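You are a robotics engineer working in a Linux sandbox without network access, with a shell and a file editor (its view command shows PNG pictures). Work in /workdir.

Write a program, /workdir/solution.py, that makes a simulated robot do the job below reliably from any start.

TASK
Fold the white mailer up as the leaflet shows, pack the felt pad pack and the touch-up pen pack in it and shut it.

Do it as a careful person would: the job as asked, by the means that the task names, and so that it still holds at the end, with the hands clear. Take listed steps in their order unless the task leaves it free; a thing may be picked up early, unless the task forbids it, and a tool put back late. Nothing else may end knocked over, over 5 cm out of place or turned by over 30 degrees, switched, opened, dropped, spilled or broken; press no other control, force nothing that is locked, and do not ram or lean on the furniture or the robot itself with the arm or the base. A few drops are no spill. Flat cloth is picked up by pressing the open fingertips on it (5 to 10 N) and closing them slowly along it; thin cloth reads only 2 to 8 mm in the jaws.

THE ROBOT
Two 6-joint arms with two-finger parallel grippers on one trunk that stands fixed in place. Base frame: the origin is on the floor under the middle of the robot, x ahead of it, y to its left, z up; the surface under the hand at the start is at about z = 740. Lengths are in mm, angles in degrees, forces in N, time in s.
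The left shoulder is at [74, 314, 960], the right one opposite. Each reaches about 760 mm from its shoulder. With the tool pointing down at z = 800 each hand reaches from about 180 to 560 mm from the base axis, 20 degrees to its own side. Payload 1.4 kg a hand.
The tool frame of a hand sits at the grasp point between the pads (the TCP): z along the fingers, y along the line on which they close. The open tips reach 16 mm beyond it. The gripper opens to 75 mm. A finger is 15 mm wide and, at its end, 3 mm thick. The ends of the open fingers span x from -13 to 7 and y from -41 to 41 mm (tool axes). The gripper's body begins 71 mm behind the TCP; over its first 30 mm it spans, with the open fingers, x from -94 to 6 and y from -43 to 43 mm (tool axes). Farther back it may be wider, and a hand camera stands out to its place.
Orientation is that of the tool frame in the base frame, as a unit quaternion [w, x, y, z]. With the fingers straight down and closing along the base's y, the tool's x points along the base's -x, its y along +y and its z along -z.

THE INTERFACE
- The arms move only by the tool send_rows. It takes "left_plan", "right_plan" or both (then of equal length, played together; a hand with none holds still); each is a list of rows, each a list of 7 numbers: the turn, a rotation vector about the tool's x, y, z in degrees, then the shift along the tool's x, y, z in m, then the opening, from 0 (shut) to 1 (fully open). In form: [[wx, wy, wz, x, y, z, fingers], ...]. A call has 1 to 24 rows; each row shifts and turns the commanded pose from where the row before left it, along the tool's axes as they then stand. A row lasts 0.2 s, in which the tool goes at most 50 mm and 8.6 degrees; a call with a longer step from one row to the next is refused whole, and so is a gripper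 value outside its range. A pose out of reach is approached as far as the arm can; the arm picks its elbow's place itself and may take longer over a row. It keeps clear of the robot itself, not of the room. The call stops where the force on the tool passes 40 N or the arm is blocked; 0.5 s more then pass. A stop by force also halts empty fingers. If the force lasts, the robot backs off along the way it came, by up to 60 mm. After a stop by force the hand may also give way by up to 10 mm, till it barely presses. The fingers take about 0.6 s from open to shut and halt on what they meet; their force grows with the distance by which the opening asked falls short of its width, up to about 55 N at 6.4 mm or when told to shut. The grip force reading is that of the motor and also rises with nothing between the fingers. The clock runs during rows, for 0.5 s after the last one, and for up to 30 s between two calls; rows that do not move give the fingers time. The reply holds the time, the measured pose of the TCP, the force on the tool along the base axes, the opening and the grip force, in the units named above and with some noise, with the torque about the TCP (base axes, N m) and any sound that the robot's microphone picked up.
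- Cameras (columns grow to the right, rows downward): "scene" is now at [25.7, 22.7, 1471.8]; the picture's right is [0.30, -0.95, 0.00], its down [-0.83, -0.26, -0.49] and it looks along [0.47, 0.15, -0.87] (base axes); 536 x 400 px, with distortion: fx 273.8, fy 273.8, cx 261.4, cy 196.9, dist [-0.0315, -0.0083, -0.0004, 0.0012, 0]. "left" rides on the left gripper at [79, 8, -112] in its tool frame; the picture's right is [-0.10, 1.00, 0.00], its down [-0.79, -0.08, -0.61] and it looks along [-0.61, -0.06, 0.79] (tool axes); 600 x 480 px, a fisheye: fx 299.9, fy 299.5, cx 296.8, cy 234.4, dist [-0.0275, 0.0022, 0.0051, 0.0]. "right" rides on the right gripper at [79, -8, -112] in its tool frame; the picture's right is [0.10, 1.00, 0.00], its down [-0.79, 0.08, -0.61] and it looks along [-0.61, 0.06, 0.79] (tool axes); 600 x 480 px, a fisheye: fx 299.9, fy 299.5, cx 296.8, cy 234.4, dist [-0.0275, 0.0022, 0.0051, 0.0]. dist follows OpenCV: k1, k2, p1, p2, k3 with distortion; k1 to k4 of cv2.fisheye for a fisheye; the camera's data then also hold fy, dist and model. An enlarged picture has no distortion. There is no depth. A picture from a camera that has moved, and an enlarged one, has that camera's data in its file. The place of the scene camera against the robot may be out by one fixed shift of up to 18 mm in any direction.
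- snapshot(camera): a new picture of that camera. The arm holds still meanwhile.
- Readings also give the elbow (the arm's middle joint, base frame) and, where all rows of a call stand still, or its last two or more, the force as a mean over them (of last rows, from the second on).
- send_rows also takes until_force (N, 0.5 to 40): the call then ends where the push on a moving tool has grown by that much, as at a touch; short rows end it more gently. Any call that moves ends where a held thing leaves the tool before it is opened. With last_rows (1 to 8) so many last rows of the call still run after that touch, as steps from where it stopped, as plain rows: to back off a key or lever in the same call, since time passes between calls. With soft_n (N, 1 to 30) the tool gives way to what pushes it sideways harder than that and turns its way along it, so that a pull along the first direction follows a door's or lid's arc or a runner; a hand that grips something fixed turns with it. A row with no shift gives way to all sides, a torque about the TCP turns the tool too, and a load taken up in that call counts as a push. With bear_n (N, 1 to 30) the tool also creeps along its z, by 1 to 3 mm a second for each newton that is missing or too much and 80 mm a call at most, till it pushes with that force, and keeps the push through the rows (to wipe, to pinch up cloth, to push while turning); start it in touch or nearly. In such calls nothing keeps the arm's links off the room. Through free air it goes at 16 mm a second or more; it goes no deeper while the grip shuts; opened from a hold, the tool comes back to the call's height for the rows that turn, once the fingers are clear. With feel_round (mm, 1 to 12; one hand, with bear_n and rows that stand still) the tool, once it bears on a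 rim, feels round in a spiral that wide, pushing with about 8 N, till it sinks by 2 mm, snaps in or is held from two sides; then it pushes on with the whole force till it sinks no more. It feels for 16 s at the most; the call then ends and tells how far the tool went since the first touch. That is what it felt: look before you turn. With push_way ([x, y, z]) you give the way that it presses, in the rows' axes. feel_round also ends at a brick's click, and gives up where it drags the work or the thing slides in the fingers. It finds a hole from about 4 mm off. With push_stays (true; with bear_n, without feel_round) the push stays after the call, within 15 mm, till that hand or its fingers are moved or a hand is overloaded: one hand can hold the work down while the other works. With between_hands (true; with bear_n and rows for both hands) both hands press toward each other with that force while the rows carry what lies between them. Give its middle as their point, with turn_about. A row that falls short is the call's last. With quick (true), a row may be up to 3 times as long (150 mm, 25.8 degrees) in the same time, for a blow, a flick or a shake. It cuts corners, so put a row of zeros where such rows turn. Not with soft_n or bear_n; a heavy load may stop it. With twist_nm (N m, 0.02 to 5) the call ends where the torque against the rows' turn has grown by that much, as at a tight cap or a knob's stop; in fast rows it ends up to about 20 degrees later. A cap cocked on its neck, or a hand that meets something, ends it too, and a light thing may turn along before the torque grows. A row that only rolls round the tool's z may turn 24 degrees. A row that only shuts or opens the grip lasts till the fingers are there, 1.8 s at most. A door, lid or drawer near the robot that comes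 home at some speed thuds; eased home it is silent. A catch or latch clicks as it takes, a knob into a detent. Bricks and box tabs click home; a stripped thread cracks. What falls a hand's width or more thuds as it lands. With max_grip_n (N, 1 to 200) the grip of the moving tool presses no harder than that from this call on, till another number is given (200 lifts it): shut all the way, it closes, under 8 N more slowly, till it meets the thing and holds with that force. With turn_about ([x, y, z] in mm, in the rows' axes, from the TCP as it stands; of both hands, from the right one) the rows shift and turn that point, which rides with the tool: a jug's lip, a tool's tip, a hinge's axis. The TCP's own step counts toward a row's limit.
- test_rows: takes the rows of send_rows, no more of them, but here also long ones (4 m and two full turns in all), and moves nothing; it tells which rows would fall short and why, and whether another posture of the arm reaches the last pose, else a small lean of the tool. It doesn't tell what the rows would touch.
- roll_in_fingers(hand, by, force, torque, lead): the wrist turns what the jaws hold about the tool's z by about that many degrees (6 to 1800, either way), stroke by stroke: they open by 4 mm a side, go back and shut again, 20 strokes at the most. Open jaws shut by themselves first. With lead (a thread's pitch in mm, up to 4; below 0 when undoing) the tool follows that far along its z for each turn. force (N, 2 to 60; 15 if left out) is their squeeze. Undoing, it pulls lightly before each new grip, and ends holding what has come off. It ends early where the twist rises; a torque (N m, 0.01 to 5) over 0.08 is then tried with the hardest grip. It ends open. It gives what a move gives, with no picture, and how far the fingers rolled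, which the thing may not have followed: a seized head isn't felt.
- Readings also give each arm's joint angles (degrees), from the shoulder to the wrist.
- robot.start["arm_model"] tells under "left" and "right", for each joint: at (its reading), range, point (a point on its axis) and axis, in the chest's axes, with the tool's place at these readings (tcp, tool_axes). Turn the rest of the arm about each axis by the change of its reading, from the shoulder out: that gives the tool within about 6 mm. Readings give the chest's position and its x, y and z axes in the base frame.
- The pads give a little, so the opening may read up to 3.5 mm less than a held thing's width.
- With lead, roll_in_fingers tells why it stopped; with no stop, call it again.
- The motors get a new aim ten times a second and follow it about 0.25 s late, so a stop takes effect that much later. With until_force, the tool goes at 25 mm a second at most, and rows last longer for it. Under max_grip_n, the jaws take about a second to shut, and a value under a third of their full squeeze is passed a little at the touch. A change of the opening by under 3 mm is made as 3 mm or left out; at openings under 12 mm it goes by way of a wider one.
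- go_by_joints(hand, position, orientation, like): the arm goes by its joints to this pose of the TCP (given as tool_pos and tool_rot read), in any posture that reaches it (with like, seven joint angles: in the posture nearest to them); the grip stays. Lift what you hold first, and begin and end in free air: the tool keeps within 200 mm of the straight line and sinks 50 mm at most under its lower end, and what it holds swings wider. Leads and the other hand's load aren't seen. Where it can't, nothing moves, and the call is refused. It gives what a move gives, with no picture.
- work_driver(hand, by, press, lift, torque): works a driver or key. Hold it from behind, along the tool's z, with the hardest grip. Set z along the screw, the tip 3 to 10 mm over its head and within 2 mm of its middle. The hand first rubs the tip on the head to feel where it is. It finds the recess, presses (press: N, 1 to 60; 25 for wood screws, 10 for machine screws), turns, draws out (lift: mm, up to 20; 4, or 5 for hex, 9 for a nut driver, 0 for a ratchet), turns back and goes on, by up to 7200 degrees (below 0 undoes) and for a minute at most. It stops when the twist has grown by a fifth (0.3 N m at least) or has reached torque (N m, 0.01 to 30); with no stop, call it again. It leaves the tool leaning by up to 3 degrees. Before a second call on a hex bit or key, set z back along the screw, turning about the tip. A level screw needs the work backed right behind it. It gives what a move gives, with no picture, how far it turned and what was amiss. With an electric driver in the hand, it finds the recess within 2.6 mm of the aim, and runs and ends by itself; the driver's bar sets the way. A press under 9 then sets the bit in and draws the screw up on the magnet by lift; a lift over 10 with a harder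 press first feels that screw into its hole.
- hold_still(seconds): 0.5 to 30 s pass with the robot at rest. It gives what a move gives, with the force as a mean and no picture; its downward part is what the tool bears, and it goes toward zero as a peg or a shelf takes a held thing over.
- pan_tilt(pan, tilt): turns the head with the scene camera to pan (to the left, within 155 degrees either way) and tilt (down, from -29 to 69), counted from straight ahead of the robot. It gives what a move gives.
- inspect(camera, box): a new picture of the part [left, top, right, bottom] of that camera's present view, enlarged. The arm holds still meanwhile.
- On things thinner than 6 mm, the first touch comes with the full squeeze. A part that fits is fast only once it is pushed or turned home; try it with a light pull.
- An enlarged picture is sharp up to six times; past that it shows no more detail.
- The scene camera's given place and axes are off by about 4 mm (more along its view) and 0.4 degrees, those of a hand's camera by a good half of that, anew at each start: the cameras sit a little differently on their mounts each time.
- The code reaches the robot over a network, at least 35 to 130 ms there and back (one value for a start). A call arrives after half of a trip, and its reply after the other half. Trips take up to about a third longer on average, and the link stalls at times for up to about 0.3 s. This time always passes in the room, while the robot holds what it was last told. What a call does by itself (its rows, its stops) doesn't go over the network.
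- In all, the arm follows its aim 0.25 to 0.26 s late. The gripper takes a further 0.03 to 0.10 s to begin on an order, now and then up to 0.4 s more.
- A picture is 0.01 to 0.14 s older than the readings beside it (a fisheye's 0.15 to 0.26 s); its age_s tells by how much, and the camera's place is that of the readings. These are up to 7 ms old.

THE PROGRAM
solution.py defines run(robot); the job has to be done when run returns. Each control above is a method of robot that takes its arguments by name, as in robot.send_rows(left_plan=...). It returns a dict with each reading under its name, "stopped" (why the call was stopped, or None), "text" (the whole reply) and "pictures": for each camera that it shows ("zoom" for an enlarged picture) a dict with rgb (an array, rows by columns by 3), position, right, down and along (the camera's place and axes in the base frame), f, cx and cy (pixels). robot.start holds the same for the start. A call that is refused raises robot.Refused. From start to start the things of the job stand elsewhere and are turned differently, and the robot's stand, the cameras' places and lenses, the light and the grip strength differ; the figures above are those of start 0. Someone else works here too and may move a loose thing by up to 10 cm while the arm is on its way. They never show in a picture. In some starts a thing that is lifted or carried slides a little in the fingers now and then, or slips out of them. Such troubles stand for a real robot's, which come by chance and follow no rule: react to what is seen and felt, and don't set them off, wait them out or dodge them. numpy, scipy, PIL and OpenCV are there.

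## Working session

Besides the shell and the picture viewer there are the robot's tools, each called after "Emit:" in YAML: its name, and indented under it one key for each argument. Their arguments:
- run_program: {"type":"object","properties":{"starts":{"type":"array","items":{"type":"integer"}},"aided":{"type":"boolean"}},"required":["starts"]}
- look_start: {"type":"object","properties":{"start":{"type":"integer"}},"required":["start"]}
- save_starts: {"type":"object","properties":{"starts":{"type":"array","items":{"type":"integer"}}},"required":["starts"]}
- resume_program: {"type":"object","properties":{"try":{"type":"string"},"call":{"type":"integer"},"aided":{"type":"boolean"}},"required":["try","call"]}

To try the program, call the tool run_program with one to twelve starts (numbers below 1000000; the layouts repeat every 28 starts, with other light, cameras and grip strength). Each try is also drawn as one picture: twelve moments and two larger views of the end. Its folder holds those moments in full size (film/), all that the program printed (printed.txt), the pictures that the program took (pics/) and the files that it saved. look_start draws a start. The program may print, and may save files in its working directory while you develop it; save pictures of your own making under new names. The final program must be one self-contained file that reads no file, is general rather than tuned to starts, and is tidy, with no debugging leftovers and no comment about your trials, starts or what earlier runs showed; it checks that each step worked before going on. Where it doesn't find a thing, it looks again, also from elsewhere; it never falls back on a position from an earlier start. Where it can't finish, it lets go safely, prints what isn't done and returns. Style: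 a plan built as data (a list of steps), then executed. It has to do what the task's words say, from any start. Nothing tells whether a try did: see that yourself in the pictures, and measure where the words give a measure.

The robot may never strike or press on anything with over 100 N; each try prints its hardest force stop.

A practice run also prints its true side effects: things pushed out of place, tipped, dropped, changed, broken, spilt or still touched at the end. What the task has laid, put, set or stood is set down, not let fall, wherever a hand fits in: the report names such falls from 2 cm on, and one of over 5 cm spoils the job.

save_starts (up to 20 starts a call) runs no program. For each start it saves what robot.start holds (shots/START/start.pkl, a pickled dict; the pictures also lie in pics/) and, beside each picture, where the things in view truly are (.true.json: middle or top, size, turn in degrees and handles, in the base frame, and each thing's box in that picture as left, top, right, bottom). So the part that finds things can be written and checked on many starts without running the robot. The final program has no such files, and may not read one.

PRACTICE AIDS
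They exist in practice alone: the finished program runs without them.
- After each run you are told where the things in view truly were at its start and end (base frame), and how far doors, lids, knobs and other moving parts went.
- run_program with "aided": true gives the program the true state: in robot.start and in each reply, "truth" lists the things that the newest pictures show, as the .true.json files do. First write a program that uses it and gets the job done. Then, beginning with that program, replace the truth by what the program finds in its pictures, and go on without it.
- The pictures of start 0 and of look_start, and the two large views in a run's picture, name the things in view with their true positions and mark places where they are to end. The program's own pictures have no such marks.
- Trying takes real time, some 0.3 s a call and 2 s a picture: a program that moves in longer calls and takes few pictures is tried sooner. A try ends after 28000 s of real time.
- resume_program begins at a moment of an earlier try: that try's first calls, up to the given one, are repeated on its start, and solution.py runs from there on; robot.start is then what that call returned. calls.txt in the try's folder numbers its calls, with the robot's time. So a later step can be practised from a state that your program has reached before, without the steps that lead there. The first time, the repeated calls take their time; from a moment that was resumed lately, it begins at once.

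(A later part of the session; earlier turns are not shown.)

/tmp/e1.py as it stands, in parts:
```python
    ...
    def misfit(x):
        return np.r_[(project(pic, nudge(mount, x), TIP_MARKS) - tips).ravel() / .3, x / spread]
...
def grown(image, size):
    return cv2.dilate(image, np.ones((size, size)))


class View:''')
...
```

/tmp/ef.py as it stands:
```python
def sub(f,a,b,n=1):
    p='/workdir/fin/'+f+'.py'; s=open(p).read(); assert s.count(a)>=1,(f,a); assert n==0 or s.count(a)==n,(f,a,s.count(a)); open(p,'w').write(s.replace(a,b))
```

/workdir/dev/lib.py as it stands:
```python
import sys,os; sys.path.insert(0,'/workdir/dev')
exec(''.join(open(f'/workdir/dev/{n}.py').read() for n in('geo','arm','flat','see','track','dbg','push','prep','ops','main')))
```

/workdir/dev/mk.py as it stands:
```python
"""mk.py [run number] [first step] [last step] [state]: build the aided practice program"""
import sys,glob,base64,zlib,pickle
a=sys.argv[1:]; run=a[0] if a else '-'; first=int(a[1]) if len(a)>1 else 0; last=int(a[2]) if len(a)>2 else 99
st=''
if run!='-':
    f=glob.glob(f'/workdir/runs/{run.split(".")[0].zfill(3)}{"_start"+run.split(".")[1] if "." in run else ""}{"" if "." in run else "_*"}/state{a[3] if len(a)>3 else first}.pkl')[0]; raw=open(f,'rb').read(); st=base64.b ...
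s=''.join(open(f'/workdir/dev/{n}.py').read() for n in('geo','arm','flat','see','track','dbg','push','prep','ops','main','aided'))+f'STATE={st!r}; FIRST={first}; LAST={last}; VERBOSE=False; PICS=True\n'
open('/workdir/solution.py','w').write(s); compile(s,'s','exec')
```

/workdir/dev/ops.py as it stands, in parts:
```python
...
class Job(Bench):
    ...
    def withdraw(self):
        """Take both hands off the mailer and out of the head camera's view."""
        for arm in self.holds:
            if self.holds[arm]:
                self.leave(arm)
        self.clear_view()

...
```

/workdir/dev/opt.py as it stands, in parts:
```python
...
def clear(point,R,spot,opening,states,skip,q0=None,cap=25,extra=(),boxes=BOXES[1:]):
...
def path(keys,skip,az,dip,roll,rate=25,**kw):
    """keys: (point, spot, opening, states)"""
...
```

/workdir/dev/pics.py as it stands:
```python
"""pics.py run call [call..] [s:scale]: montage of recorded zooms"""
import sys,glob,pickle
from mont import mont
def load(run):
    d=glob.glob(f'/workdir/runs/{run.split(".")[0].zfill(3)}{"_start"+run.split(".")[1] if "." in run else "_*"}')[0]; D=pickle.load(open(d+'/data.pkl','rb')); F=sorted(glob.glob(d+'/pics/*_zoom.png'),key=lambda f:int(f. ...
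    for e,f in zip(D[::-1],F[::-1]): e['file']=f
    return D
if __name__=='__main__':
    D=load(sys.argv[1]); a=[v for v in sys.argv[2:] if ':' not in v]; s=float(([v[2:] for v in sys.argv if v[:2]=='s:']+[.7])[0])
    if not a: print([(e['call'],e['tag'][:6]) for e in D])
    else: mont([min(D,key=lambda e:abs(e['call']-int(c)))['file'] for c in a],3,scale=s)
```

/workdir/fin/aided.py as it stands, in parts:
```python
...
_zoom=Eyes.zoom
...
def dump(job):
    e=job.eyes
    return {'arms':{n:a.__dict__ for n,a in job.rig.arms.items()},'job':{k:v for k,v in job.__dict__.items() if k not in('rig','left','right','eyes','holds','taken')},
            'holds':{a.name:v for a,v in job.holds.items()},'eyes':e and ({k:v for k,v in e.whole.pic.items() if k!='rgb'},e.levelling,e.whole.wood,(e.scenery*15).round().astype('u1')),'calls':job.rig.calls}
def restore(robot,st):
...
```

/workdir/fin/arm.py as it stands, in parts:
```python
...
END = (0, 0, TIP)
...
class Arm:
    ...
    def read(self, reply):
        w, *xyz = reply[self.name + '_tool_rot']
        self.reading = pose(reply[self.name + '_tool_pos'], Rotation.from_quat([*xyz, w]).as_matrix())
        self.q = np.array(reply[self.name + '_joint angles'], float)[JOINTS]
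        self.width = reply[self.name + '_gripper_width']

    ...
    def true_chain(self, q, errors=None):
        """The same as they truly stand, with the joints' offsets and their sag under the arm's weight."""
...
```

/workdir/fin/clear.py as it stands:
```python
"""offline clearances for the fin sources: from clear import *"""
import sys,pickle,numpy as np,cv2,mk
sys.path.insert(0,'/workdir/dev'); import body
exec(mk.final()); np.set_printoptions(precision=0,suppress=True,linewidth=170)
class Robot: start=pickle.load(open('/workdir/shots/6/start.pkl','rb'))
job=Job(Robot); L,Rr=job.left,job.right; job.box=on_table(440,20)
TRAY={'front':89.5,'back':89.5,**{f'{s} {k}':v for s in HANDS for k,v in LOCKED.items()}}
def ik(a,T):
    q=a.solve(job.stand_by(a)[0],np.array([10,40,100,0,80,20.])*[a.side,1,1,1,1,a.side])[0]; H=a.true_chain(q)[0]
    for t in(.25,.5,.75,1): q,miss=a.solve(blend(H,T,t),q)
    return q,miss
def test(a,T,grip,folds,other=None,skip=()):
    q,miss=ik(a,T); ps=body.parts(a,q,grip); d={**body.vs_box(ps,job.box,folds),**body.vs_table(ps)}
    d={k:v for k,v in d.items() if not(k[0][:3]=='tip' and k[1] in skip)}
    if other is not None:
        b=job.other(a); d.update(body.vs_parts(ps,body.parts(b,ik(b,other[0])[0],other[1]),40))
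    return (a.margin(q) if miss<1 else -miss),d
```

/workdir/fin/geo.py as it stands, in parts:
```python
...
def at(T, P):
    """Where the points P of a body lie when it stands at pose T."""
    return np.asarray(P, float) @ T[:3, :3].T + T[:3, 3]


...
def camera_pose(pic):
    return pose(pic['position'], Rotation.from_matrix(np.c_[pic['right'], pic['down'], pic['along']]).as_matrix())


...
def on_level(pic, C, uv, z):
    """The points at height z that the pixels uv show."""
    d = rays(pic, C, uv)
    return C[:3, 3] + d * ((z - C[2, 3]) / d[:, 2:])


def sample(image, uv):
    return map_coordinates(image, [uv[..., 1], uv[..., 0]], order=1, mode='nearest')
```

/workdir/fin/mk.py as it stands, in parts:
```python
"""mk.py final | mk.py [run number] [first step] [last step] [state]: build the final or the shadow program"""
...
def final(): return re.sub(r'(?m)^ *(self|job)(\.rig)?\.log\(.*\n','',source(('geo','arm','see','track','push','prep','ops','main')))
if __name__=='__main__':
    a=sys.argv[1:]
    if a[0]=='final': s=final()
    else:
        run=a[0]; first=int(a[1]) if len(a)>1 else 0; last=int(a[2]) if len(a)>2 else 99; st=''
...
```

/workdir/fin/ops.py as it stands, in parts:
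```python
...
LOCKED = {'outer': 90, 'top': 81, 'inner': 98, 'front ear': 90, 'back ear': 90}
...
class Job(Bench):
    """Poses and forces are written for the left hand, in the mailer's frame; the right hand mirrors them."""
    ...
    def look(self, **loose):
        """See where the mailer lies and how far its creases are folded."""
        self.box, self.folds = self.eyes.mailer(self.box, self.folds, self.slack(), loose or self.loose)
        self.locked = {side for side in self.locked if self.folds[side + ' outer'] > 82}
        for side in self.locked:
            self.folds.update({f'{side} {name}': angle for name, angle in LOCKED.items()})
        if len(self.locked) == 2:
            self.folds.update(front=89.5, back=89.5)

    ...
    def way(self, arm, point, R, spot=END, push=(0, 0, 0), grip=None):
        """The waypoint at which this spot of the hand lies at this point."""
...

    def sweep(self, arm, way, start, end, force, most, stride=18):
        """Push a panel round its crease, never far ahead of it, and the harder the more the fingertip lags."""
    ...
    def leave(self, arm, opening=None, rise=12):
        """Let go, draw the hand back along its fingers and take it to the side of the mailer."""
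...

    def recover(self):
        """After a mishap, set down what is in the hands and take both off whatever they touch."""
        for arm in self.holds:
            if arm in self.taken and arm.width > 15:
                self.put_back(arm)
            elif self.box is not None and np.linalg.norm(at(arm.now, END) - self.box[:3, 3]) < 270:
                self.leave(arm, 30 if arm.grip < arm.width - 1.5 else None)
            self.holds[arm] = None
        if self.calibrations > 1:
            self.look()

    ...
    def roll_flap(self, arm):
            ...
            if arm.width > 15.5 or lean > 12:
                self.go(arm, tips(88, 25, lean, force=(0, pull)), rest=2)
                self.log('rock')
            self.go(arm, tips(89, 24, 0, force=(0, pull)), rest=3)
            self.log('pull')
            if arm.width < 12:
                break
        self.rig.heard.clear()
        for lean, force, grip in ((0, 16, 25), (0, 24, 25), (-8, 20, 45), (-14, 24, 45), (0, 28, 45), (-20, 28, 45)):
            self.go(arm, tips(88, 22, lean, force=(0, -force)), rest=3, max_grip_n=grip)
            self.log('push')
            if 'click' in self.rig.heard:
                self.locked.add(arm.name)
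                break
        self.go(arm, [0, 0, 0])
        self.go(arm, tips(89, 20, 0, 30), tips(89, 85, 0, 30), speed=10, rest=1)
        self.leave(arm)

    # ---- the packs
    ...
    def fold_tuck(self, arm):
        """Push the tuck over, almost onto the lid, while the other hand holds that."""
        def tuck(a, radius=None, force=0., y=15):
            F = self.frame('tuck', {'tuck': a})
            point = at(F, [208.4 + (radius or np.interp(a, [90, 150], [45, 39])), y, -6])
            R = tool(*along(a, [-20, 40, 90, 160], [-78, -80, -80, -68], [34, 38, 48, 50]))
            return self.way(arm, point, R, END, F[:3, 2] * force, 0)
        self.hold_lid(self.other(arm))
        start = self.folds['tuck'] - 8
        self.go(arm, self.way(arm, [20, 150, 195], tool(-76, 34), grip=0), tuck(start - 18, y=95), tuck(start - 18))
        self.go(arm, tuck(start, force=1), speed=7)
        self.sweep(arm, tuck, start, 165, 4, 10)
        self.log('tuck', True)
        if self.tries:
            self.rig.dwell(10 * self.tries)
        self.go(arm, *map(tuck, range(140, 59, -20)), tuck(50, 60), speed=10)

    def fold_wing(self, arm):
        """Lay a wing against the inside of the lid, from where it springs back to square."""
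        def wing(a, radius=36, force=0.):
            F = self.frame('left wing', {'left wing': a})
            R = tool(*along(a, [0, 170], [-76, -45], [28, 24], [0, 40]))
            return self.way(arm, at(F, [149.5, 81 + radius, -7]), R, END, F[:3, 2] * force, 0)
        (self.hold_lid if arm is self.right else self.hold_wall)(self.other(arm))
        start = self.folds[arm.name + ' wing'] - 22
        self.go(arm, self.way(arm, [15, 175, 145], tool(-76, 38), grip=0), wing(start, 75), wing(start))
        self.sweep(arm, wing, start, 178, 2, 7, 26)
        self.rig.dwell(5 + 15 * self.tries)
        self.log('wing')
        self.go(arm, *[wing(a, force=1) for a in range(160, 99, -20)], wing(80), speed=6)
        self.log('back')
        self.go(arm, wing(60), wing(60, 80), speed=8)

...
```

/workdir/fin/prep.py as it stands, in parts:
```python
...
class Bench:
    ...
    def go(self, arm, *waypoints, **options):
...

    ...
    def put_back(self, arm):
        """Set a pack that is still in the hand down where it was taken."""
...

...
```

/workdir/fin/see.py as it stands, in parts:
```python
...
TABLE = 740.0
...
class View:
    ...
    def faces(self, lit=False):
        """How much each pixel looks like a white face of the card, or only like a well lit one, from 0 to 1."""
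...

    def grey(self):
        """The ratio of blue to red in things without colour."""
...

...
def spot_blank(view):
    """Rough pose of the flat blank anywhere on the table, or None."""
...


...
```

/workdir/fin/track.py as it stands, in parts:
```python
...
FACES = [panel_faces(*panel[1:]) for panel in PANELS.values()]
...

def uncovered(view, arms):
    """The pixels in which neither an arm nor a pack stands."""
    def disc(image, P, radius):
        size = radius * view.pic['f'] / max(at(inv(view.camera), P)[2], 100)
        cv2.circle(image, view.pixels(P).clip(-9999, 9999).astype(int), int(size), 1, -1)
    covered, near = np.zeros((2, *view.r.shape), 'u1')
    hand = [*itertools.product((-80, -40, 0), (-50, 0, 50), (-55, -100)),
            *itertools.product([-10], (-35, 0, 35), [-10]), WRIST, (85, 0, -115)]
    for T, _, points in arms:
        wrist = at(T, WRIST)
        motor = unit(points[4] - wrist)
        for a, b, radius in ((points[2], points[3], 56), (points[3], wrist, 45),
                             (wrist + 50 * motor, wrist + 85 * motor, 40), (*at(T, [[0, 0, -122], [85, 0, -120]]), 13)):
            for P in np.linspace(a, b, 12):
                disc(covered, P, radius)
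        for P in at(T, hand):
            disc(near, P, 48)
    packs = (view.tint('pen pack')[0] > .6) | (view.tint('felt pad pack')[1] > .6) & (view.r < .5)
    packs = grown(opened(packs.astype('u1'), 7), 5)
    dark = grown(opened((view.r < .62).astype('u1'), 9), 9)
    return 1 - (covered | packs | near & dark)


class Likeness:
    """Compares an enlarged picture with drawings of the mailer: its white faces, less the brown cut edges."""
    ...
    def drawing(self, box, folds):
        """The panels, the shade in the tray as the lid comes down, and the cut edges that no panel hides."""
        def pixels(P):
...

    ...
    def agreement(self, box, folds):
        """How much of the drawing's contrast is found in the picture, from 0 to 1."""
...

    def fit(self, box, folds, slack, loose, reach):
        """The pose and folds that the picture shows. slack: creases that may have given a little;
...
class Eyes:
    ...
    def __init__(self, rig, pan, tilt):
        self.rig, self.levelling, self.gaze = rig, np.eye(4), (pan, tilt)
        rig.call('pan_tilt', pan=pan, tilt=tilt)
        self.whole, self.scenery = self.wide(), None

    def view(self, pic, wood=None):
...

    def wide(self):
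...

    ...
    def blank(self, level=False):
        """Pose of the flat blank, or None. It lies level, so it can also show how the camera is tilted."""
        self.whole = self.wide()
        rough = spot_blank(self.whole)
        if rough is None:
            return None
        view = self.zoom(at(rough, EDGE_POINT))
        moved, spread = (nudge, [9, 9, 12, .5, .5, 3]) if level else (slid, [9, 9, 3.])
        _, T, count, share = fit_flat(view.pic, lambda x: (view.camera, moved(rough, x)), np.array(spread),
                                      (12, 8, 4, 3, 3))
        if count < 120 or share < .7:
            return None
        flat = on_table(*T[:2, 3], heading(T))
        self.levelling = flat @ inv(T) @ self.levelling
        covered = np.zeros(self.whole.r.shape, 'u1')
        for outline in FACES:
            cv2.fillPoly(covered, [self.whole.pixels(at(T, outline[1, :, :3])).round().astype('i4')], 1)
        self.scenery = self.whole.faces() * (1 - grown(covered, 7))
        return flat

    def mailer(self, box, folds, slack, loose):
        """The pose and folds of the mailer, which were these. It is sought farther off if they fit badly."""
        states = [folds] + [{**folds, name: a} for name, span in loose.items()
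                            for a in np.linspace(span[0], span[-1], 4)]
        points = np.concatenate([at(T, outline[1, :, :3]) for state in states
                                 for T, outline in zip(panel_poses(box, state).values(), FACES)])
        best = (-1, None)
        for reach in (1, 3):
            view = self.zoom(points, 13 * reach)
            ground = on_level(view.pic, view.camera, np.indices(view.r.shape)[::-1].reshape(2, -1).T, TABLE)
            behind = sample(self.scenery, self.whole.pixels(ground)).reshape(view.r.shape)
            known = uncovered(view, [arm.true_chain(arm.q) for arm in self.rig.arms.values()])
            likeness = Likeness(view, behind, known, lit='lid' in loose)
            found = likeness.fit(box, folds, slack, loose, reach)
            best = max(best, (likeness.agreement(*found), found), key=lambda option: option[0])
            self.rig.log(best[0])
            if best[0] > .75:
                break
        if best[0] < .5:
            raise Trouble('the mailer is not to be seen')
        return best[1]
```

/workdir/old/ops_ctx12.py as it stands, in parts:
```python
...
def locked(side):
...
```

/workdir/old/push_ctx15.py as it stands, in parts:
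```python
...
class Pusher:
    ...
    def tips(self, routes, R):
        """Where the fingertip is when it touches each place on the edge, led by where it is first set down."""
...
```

```bash
cd /workdir/fin; sed -n 20,100p see.py; cat ../dev/ds.py | cut -c1-240
```

```text
    return nudge(T, [v[0], v[1], 0, 0, 0, v[2]])


def closed(image, size):
    """The image with its small gaps filled."""
    return cv2.morphologyEx(image, cv2.MORPH_CLOSE, np.ones((size, size)))


def opened(image, size):
    """The image without its small specks."""
    return cv2.morphologyEx(image, cv2.MORPH_OPEN, np.ones((size, size)))


def grown(image, size):
    return cv2.dilate(image, np.ones((size, size)))


class View:
    """A picture, with its colours measured against those of the table top."""

    def __init__(self, pic, camera, wood=None):
        self.pic, self.camera = pic, camera
        rgb = cv2.GaussianBlur(pic['rgb'].astype('f4'), (0, 0), .7)
        if wood is None:
            r, g, b = colours = rgb.reshape(-1, 3)[::7].T
            wood = np.median(colours.T[(r > 90) & (b < .72 * r) & (g > .66 * r)], 0)
        self.wood = wood
        self.r, self.g, self.b = np.moveaxis(rgb / wood, -1, 0)
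        self.white = np.clip((self.b - 1.25) / .45, 0, 1)

    def pixels(self, P):
        return project(self.pic, self.camera, P)

    def faces(self, lit=False):
        """How much each pixel looks like a white face of the card, or only like a well lit one, from 0 to 1."""
        blue = self.b - self.r
        around, red = closed(blue, 7), closed(self.r, 7)
        signs = [(around / np.maximum(red * red, .2) - .08) / .2, blue / np.maximum(around, .05) * 1.25 - .1,
                 (red - .35) / .3]
        return np.prod(np.clip(signs[:2 + lit], 0, 1), 0)

    def grey(self):
        """The ratio of blue to red in things without colour."""
        return np.median((self.b / (self.r + .01))[self.b > 1.3 * self.r + .02])

    def tint(self, name):
        """How much each pixel looks like this pack, from 0 to 1: its top and sides, and its colour alone."""
        green = (self.g + .03) / (self.r + .03)
        if name == 'pen pack':
            return (np.clip((.98 - green) / .2, 0, 1),) * 2
        body = np.clip((green - 1.04) / .24, 0, 1) * np.clip((1.15 - self.r) / .25, 0, 1)
        return body, body * np.clip(cv2.GaussianBlur(self.b - self.grey() * self.r, (0, 0), 2) / .08, 0, 1)

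    def from_above(self, image, z, step, x=(130, 870), y=(-560, 560)):
        """The image as a map of the level z: rows run along x, columns along y."""
        x, y = np.arange(*x, step), np.arange(*y, step)
        uv = self.pixels(np.stack(np.broadcast_arrays(x[:, None], y, z), -1)).astype('f4')
        return cv2.remap(image.astype('f4'), uv[..., 0], uv[..., 1], cv2.INTER_LINEAR), x, y


def best_match(chart, x, y, shape, yaws, margin):
    """Where on a chart the polygons shape(yaw) are filled best, with the least of anything around them."""
    step, best = x[1] - x[0], (-np.inf, None)
    half = int((max(np.hypot(*p.T).max() for yaw in yaws for p in shape(yaw)) + margin) / step) + 1
    chart = cv2.copyMakeBorder(chart, half, half, half, half, cv2.BORDER_CONSTANT, value=0)
    for yaw in yaws:
        body = np.zeros((2 * half + 1,) * 2, 'f4')
        for p in shape(yaw):
            cv2.fillPoly(body, [((p / step + half)[:, ::-1] * 16).astype('i4')], 1, shift=4)
        rim = grown(body, int(margin / step) * 2 + 1) - body
        score = (cv2.matchTemplate(chart, body / body.sum(), cv2.TM_CCORR)
                 - cv2.matchTemplate(np.abs(chart), rim / rim.sum(), cv2.TM_CCORR))
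        i, j = np.unravel_index(score.argmax(), score.shape)
        if score[i, j] > best[0]:
            best = score[i, j], (x[i], y[j], yaw)
    return best


def spot_blank(view):
    """Rough pose of the flat blank anywhere on the table, or None."""
    def outline(yaw):
from lib import *
import glob,util
from pics import load as _load
def view_of(f,lev,wood=None):
    pic=util.load(f); return View(pic,lev@camera_pose(pic),wood)
def dataset(run,looks=True):
    D=_load(run); d=os.path.dirname(D[0]['file']); num=lambda f:int(f.split('/')[-1].split('_')[0])
    S=[f for f in glob.glob(d+'/*_scene.png') if num(f)<num(D[0]['file'])]
    if D[0]['step']!=6 or not S: S=[f for f in glob.glob('/workdir/runs/'+({'10':'067_start10'}.get(d.split('start')[1][:-5]) or '081_start'+d.split('start')[1][:-5])+'/pics/*_scene.png') if '10/' in f or num(f)<num(_load('81.'+d.split('sta
    whole=view_of(max(S,key=num),D[0]['levelling'],D[0]['wood'])
    for e in D: e['whole']=whole; e['old']=run in('75','76','77','80')
    return [e for e in D if e['tag']=='look' or not looks]
def scenery_of(whole):
    B=spot_blank(whole); m=np.zeros(whole.r.shape,'u1')
    for p in PANELS.values(): cv2.fillPoly(m,[whole.pixels(at(B,np.c_[p[3],np.zeros(len(p[3]))])).round().astype('i4')],1)
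    return whole.faces()*(1-cv2.dilate(m,np.ones((7,7))))
_S={}
def likeness(e):
    v=view_of(e['file'],e['levelling'],e['wood']); w=e['whole']
    if id(w) not in _S: _S[id(w)]=scenery_of(w)
    uv=w.pixels(on_level(v.pic,v.camera,np.indices(v.r.shape)[::-1].reshape(2,-1).T,TABLE)).reshape(*v.r.shape,2).astype('f4')
    return Likeness(v,cv2.remap(_S[id(w)],uv,None,cv2.INTER_LINEAR),uncovered(v,[a[0] for a in e['arms'].values()]),'lid' in loose_of(e))
def loose_of(e):
    if 'loose' in e: return e['loose']
    k=e['step']
    if e['old']: k={21:21,22:21,23:21,24:23,25:24,26:25,27:26,28:26}.get(k,k)
    if k==26 and e['folds']['tuck']>95: return dict(lid=range(int(e['prior'][1]['lid'])-12,int(e['prior'][1]['lid'])+40,3),tuck=range(95,141,9))
    return PLAN[k].loose
def short(k): return ''.join(w[0] for w in k.split()) if ' ' in k else k
def overlay(L,b,f):
    im=L.drawing(b,f); return (np.dstack([L.card,L.card,im])*(.45+.55*L.known[...,None])).astype('u1')

EARS=[f'{s} {w} ear' for s in HANDS for w in('front','back')]; WINGS=['left wing','right wing']
def slack_of(e,f):
    if 'slack' in e: return e['slack']
    j=Job.__new__(Job); j.folds=f; j.locked={s for s in HANDS if f[s+' outer']>82}; j.holds={0:'lid' if e['step']==23+e['old'] else 0}; return j.slack()
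def settle(e,f):
    for s in HANDS:
        if f[s+' outer']>82 and e['step'] in(18,20): f.update({s+' outer':90,s+' top':81,s+' inner':98,s+' front ear':90,s+' back ear':90,'front':89,'back':89.5 if e['step']==20 else f['back']})
```

```bash
cd /workdir/fin; cat > rt.py <<'E'
"""replay of recorded looks with the fin tracker: from rt import *"""
import sys,glob,os,json,pickle,numpy as np,cv2,mk
sys.path.insert(0,'/workdir/dev'); from pics import load as _load
_src=mk.final()
for r in [v[2:] for v in sys.argv if v[:2]=='r:']:
    a,b=r.split('=>'); assert a in _src,a; _src=_src.replace(a,b)
exec(_src); np.set_printoptions(precision=1,suppress=True,linewidth=170)
def pic(f):
    j=json.load(open(f[:-3]+'json')); j=j.get('camera',j) if isinstance(j.get('camera'),dict) else j; j['rgb']=cv2.imread(f)[...,::-1].copy(); return j
def view_of(f,lev,wood=None):
    p=pic(f); return View(p,lev@camera_pose(p),wood)
num=lambda f:int(f.split('/')[-1].split('_')[0])
def dataset(run,looks=True):
    D=_load(run); d=os.path.dirname(D[0]['file']); S=sorted([f for f in glob.glob(d+'/*_scene.png') if num(f)<num(D[0]['file'])],key=num)
    whole=view_of(S[-1],D[0]['levelling'],D[0]['wood']); m=np.zeros(whole.r.shape,'u1')
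    for o in FACES: cv2.fillPoly(m,[whole.pixels(at(D[0]['prior'][0],o[1,:,:3])).round().astype('i4')],1)
    sc=whole.faces()*(1-grown(m,7))
    for e in D: e['whole'],e['scenery'],e['scenes']=whole,sc,S
    return [e for e in D if e['tag']=='look' or not looks]
def likeness(e):
    v=view_of(e['file'],e['levelling'],e['wood']); ground=on_level(v.pic,v.camera,np.indices(v.r.shape)[::-1].reshape(2,-1).T,TABLE)
    return Likeness(v,sample(e['scenery'],e['whole'].pixels(ground)).reshape(v.r.shape),uncovered(v,[a[0] for a in e['arms'].values()]),'lid' in e['loose'])
def overlay(L,b,f): return (np.dstack([L.card,L.card,L.drawing(b,f)])*(.45+.55*L.known[...,None])).astype('u1')
def short(k): return ''.join(w[0] for w in k.split()) if ' ' in k else k
E
cat > t.py <<'E'
from rt import *
D=dataset('114.46'); e=min(D,key=lambda e:abs(e['call']-513)); L=likeness(e); b,f=L.fit(*e['prior'],e['slack'],e['loose'],1); T={**f,**e['folds']}
print(f['right outer'],L.misfit(b,f,1),L.misfit(e['box'],T,1),L.agreement(b,f),L.agreement(e['box'],T))
v=L.view; print('glare',v.r[250:280,370:420].mean(),v.g[250:280,370:420].mean(),v.b[250:280,370:420].mean(),'card',v.r[140:170,270:320].mean(),v.b[140:170,270:320].mean(),v.r[240:255,290:320].mean(),v.b[240:255,290:320].mean(), v.grey())
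cv2.imwrite('/tmp/m.png',np.vstack([np.hstack([L.view.pic['rgb'][...,::-1],overlay(L,b,f)]),np.hstack([overlay(L,e['box'],T),np.dstack([np.clip((v.b/v.r-1)*255,0,255).astype('u1')]*3)])]))
E
OMP_NUM_THREADS=1 python t.py
```

```text
10.460722818202784 971.0596 996.6046 0.6838587 0.6641608
glare 0.90632343 0.9986895 1.1472018 card 0.7141321 1.0666715 1.0678469 1.6733086 1.4819558
```

View /tmp/m.png

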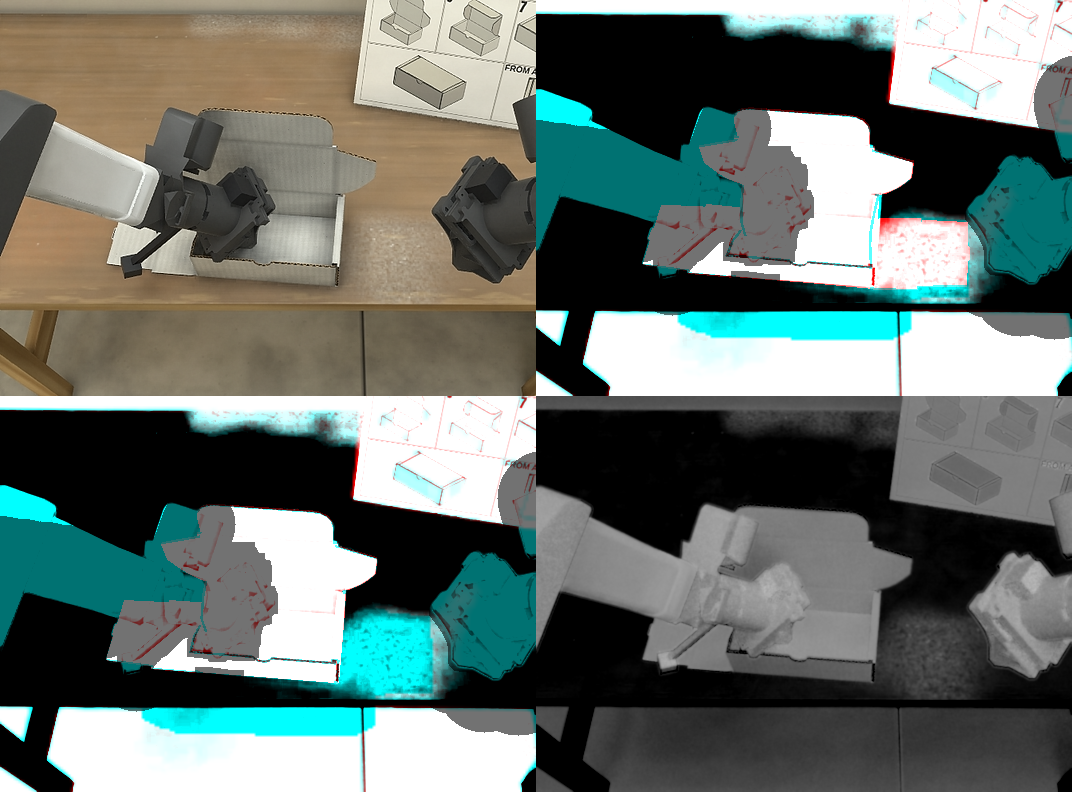

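```bash
cd /workdir; python - <<'E'
exec(open('/tmp/ef.py').read())
sub('track',"self.whole, self.scenery = self.wide(), None","self.whole, self.scenery = self.wide(), np.nan")
sub('track',"""        self.scenery = self.whole.faces() * (1 - grown(covered, 7))
""","""        # What looks white in every picture, such as a glare on the table, is later not taken for card.
        self.scenery = np.fmin(self.scenery, np.where(grown(covered, 7), np.nan, self.whole.faces()))
""")
sub('track',"behind = sample(self.scenery, self","behind = sample(np.nan_to_num(self.scenery), self")
sub('ops',"""        self.locked = {side for side in self.locked if self.folds[side + ' outer'] > 82}
        for side in self.locked:
            self.folds.update({f'{side} {name}': angle for name, angle in LOCKED.items()})
        if len(self.locked) == 2:
""","""
    def lock(self, side):
        \"\"\"Note that a side's tab sits in its slot, which fixes the folds there.\"\"\"
        self.locked.add(side)
        self.loose = {}
        self.folds.update({f'{side} {name}': angle for name, angle in LOCKED.items()})
        if len(self.locked) == 2:
""")
sub('ops',"""        for lean, force, grip in ((0, 16, 25), (0, 24, 25), (-8, 20, 45), (-14, 24, 45), (0, 28, 45), (-20, 28, 45)):
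""","""        for lean, force, grip in ((0, 16, 25), (0, 24, 25), (-8, 20, 45), (-14, 24, 45), (0, 28, 45)):
""")
sub('ops',"""                self.locked.add(arm.name)
                break
        self.go(arm, [0, 0, 0])
        self.go(arm, tips(89, 20, 0, 30), tips(89, 85, 0, 30), speed=10, rest=1)
        self.leave(arm)
""","""                self.lock(arm.name)
                break
        self.go(arm, [0, 0, 0])
        self.go(arm, tips(89, 20, 0, 30), tips(89, 85, 0, 30), speed=10, rest=1)
        self.leave(arm)
        if self.tries and arm.name not in self.locked:
            # A tab that is home already does not click again, but only then does the wall stay upright.
            self.look()
            if self.folds[arm.name + ' outer'] > 86:
                self.lock(arm.name)
""")
sub('ops',"""        \"\"\"After a mishap, set down what is in the hands and take both off whatever they touch.\"\"\"
        for arm in self.holds:
            if arm in self.taken and arm.width > 15:
                self.put_back(arm)
            elif self.box is not None and np.linalg.norm(at(arm.now, END) - self.box[:3, 3]) < 270:
                self.leave(arm, 30 if arm.grip < arm.width - 1.5 else None)
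            self.holds[arm] = None
        if self.calibrations > 1:
""","""        \"\"\"After a mishap, free both hands: first the one that was at work, unless the other is in its way.\"\"\"
        busy = sorted(self.holds, key=lambda arm: bool(self.holds[arm]))
        for arm in busy * 2:
            if arm in busy:
                with contextlib.suppress(Trouble, self.rig.robot.Refused):
                    self.withdraw(arm)
                    busy.remove(arm)
        if self.calibrations > 1:
""")
sub('ops',"""    def recover(self):
""","""    def withdraw(self, arm):
        \"\"\"Set down what is in a hand, or take it off whatever it touches.\"\"\"
        if arm in self.taken and arm.width > 15:
            self.put_back(arm)
        elif self.box is not None and np.linalg.norm(at(arm.now, END) - self.box[:3, 3]) < 270:
            self.leave(arm, max(30, arm.width + 12) if arm.grip < arm.width - 1.5 else None)
        self.holds[arm] = None

    def recover(self):
""")
sub('ops',"self.sweep(arm, tuck, start, 165, 4, 10)","self.sweep(arm, tuck, start, 159 + 4 * self.tries, 4, 10)")
sub('ops',"[-76, -45], [28, 24], [0, 40]","[-76, -55], [28, 18], [0, 60]")
sub('ops',"self.sweep(arm, wing, start, 178, 2, 7, 26)","self.sweep(arm, wing, start, 178 + 5 * self.tries, 2, 7, 26)")
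s=open('fin/aided.py').read().replace("(e.scenery*15)","(np.nan_to_num(e.scenery)*15)"); open('fin/aided.py','w').write(s)
s=open('fin/rt.py').read()
s=s.replace("    for e in D: e['whole']","""    if 'old' not in sys.argv:
        sc=np.nan
        for f in S:
            if not os.path.exists(f'{d}/{num(f)+1:03d}_zoom.png'): continue
            w=view_of(f,D[0]['levelling']); B=spot_blank(w); m=np.zeros(w.r.shape,'u1')
            if B is None: continue
            for o in FACES: cv2.fillPoly(m,[w.pixels(at(B,o[1,:,:3])).round().astype('i4')],1)
            sc=np.fmin(sc,np.where(grown(m,9),np.nan,w.faces()))
        sc=np.nan_to_num(sc)
    for e in D: e['whole']""")
open('fin/rt.py','w').write(s)
E
cd fin; OMP_NUM_THREADS=1 python t.py
```

```text
18.483267600435823 836.63873 851.7457 0.7006885 0.6908501
glare 0.90632343 0.9986895 1.1472018 card 0.7141321 1.0666715 1.0678469 1.6733086 1.4819558
```

View /tmp/m.png

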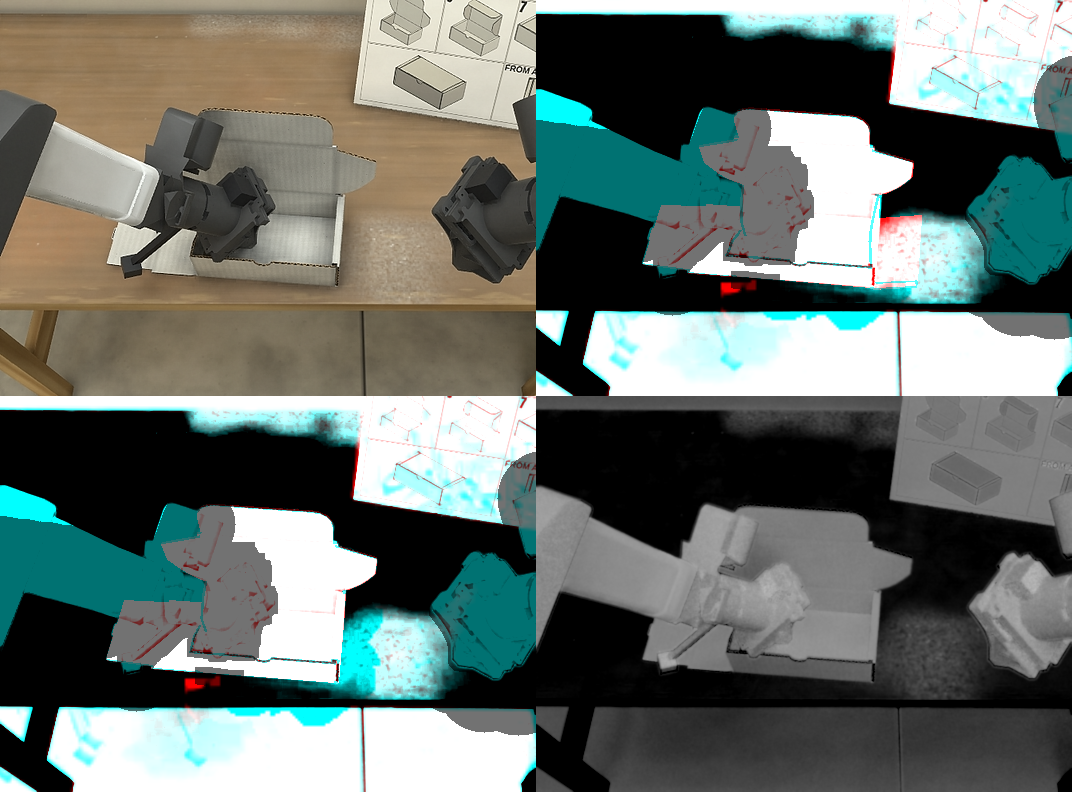

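```bash
cd /workdir; python - <<'E'
exec(open('/tmp/ef.py').read())
sub('track',"self.whole, self.scenery = self.wide(), np.nan","self.whole, self.scenery = self.wide(), 0")
sub('track',"""        # What looks white in every picture, such as a glare on the table, is later not taken for card.
        self.scenery = np.fmin(self.scenery, np.where(grown(covered, 7), np.nan, self.whole.faces()))
""","""        # What else looks white, such as a glare on the table, is kept in mind so as not to take it for card.
        self.scenery = np.where(uncovered(self.whole, self.rig) > grown(covered, 7), self.whole.faces(), self.scenery)
""")
sub('track',"behind = sample(np.nan_to_num(self.scenery), self","behind = sample(self.scenery, self")
sub('track',"""            known = uncovered(view, [arm.true_chain(arm.q) for arm in self.rig.arms.values()])
            likeness = Likeness(view, behind, known, lit""","""            likeness = Likeness(view, behind, uncovered(view, self.rig), lit""")
sub('track',"def uncovered(view, arms):","def uncovered(view, rig):")
sub('track',"    for T, _, points in arms:\n        wrist","    for arm in rig.arms.values():\n        T, _, points = arm.true_chain(arm.q)\n        wrist")
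s=open('fin/rt.py').read()
a=s.index("    if 'old' not in"); b=s.index("    for e in D: e['whole']")
s=s[:a]+s[b:]
s=s.replace("uncovered(v,[a[0] for a in e['arms'].values()])","uncovered(v,NS(arms={k:NS(q=0,true_chain=lambda q,a=a:a[0]) for k,a in e['arms'].items()}))").replace("import sys,","from types import SimpleNamespace as NS\nimport sys,",1)
open('fin/rt.py','w').write(s)
E
cd fin; OMP_NUM_THREADS=1 python t.py; cd ..
python fin/mk.py 114.49 27
```

```text
10.460722818202784 971.0596 996.6046 0.6838587 0.6641608
glare 0.90632343 0.9986895 1.1472018 card 0.7141321 1.0666715 1.0678469 1.6733086 1.4819558
114_start49 call 457
```

```bash
cd /workdir; ls; ls fin; wc -l fin/*.py solution.py
```

```text
__pycache__
dev
fin
old
pics
runs
shots
solution.py
start0
aided.py
arm.py
clear.py
dbg.py
ends.py
ex.py
geo.py
main.py
mk.py
ops.py
prep.py
probe.py
psim.py
push.py
rt.py
same.py
see.py
surv.py
t.py
track.py
    93 fin/aided.py
   264 fin/arm.py
    17 fin/clear.py
    17 fin/dbg.py
    13 fin/ends.py
     6 fin/ex.py
   217 fin/geo.py
    93 fin/main.py
    13 fin/mk.py
   578 fin/ops.py
   317 fin/prep.py
     4 fin/probe.py
    60 fin/psim.py
   138 fin/push.py
    25 fin/rt.py
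    37 fin/same.py
   218 fin/see.py
    14 fin/surv.py
     5 fin/t.py
   230 fin/track.py
  2166 solution.py
  4525 total
```

Emit:
resume_program:
  try: "114_start49"
  call: 457
  aided: true

```text
start 49: the program ran to its end; ended at 1279 s after 130 calls; force stops 0; side effects: none; picture: runs/115_start49/film.png
truly, at the start (base frame, mm): white mailer middle [483.0, 26.0, 741.0], turned -57.0 degrees; felt pad pack middle [442.0, -244.0, 748.0], turned -95.0 degrees; white mailer inside top [486.0, 28.0, 743.0], turned -57.0 degrees; touch-up pen pack middle [494.0, 344.0, 748.0], turned -14.0 degrees; white mailer front wall middle [416.0, -18.0, 741.0], turned to 0.0 degrees (shut 90.0, open 0.0); white mailer right front ear middle [478.0, -112.0, 741.0], turned to -0.0 degrees (shut 90.0, open 0.0); white mailer left front ear middle [355.0, 76.0, 741.0], turned to -0.0 degrees (shut 90.0, open 0.0); white mailer right outer wall middle [550.0, -77.0, 741.0], turned to -0.0 degrees (shut 90.0, open 0.0); white mailer left outer wall middle [416.0, 128.0, 741.0], turned to -0.0 degrees (shut 90.0, open 0.0); white mailer right wall top middle [568.0, -104.0, 741.0], turned to -0.0 degrees (shut 90.0, open 0.0); white mailer left wall top middle [398.0, 155.0, 741.0], turned to -0.0 degrees (shut 90.0, open 0.0); white mailer right inner wall middle [585.0, -130.0, 741.0], turned to -0.0 degrees (shut 90.0, open 0.0); white mailer left inner wall middle [381.0, 182.0, 741.0], turned to -0.0 degrees (shut 90.0, open 0.0); white mailer back wall middle [551.0, 70.0, 741.0], turned to -0.0 degrees (shut 90.0, open 0.0); white mailer right back ear middle [611.0, -25.0, 741.0], turned to 0.0 degrees (shut 90.0, open 0.0); white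 mailer left back ear middle [488.0, 163.0, 741.0], turned to 0.0 degrees (shut 90.0, open 0.0)
truly, at the end (base frame, mm): white mailer middle [450.0, 6.0, 741.0], turned -87.0 degrees; felt pad pack middle [476.0, -14.0, 751.0], turned -86.0 degrees; white mailer inside top [454.0, 6.0, 743.0], turned -87.0 degrees; touch-up pen pack middle [436.0, 2.0, 751.0], turned -88.0 degrees; white mailer left wall top middle [445.0, 96.0, 800.0], turned to 82.9 degrees (shut 90.0, open 0.0); white mailer right wall top middle [455.0, -84.0, 800.0], turned to 82.5 degrees (shut 90.0, open 0.0); white mailer left lid wing middle [442.0, 86.0, 796.0], turned to 94.8 degrees (shut 90.0, open 0.0); white mailer left front ear middle [416.0, 95.0, 769.0], turned to 89.4 degrees (shut 90.0, open 0.0); white mailer left outer wall middle [445.0, 100.0, 771.0], turned to 89.6 degrees (shut 90.0, open 0.0); white mailer right front ear middle [426.0, -85.0, 769.0], turned to 89.4 degrees (shut 90.0, open 0.0); white mailer left inner wall middle [446.0, 92.0, 772.0], turned to 96.3 degrees (shut 90.0, open 0.0); white mailer right lid wing middle [450.0, -72.0, 796.0], turned to 101.3 degrees (shut 90.0, open 0.0); white mailer right outer wall middle [455.0, -87.0, 771.0], turned to 89.6 degrees (shut 90.0, open 0.0); white mailer right inner wall middle [455.0, -80.0, 772.0], turned to 96.7 degrees (shut 90.0, open 0.0); white mailer left back ear middle [474.0, 98.0, 769.0], turned to 89.5 degrees (shut 90.0, open 0.0); white mailer right back ear middle [483.0, -82.0, 769.0], turned to 89.5 degrees (shut 90.0, open 0.0)
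truly, parts that move: white mailer front wall turns from 90 (shut) to 0 (open) degrees: 0 at the start, 0 to 146.5 on the way, 89.3 at the end; white mailer right front ear turns from 90 (shut) to 0 (open) degrees: -0 at the start, -27.9 to 172 on the way, 89.4 at the end; white mailer left front ear turns from 90 (shut) to 0 (open) degrees: -0 at the start, -27.9 to 172 on the way, 89.4 at the end; white mailer right outer wall turns from 90 (shut) to 0 (open) degrees: -0 at the start, -1.1 to 90.6 on the way, 89.6 at the end; white mailer left outer wall turns from 90 (shut) to 0 (open) degrees: -0 at the start, -0 to 90.4 on the way, 89.6 at the end; white mailer right wall top turns from 90 (shut) to 0 (open) degrees: -0 at the start, -0.4 to 98.2 on the way, 82.5 at the end; white mailer left wall top turns from 90 (shut) to 0 (open) degrees: -0 at the start, -0 to 97.6 on the way, 82.9 at the end; white mailer right inner wall turns from 90 (shut) to 0 (open) degrees: -0 at the start, -0 to 110.4 on the way, 96.7 at the end
again 29
again 29
again 29
again 29
again 29
NOT DONE 29 shut the lid
end call 587 looks off: 2 back=91 front=89 lid=88 rfe=89 ro=90 rbe=90 lbe=90 rw=101 lw=95 tuck=91 rt=82 lo=90 ri=97 li=96 lfe=89 lt=83
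```

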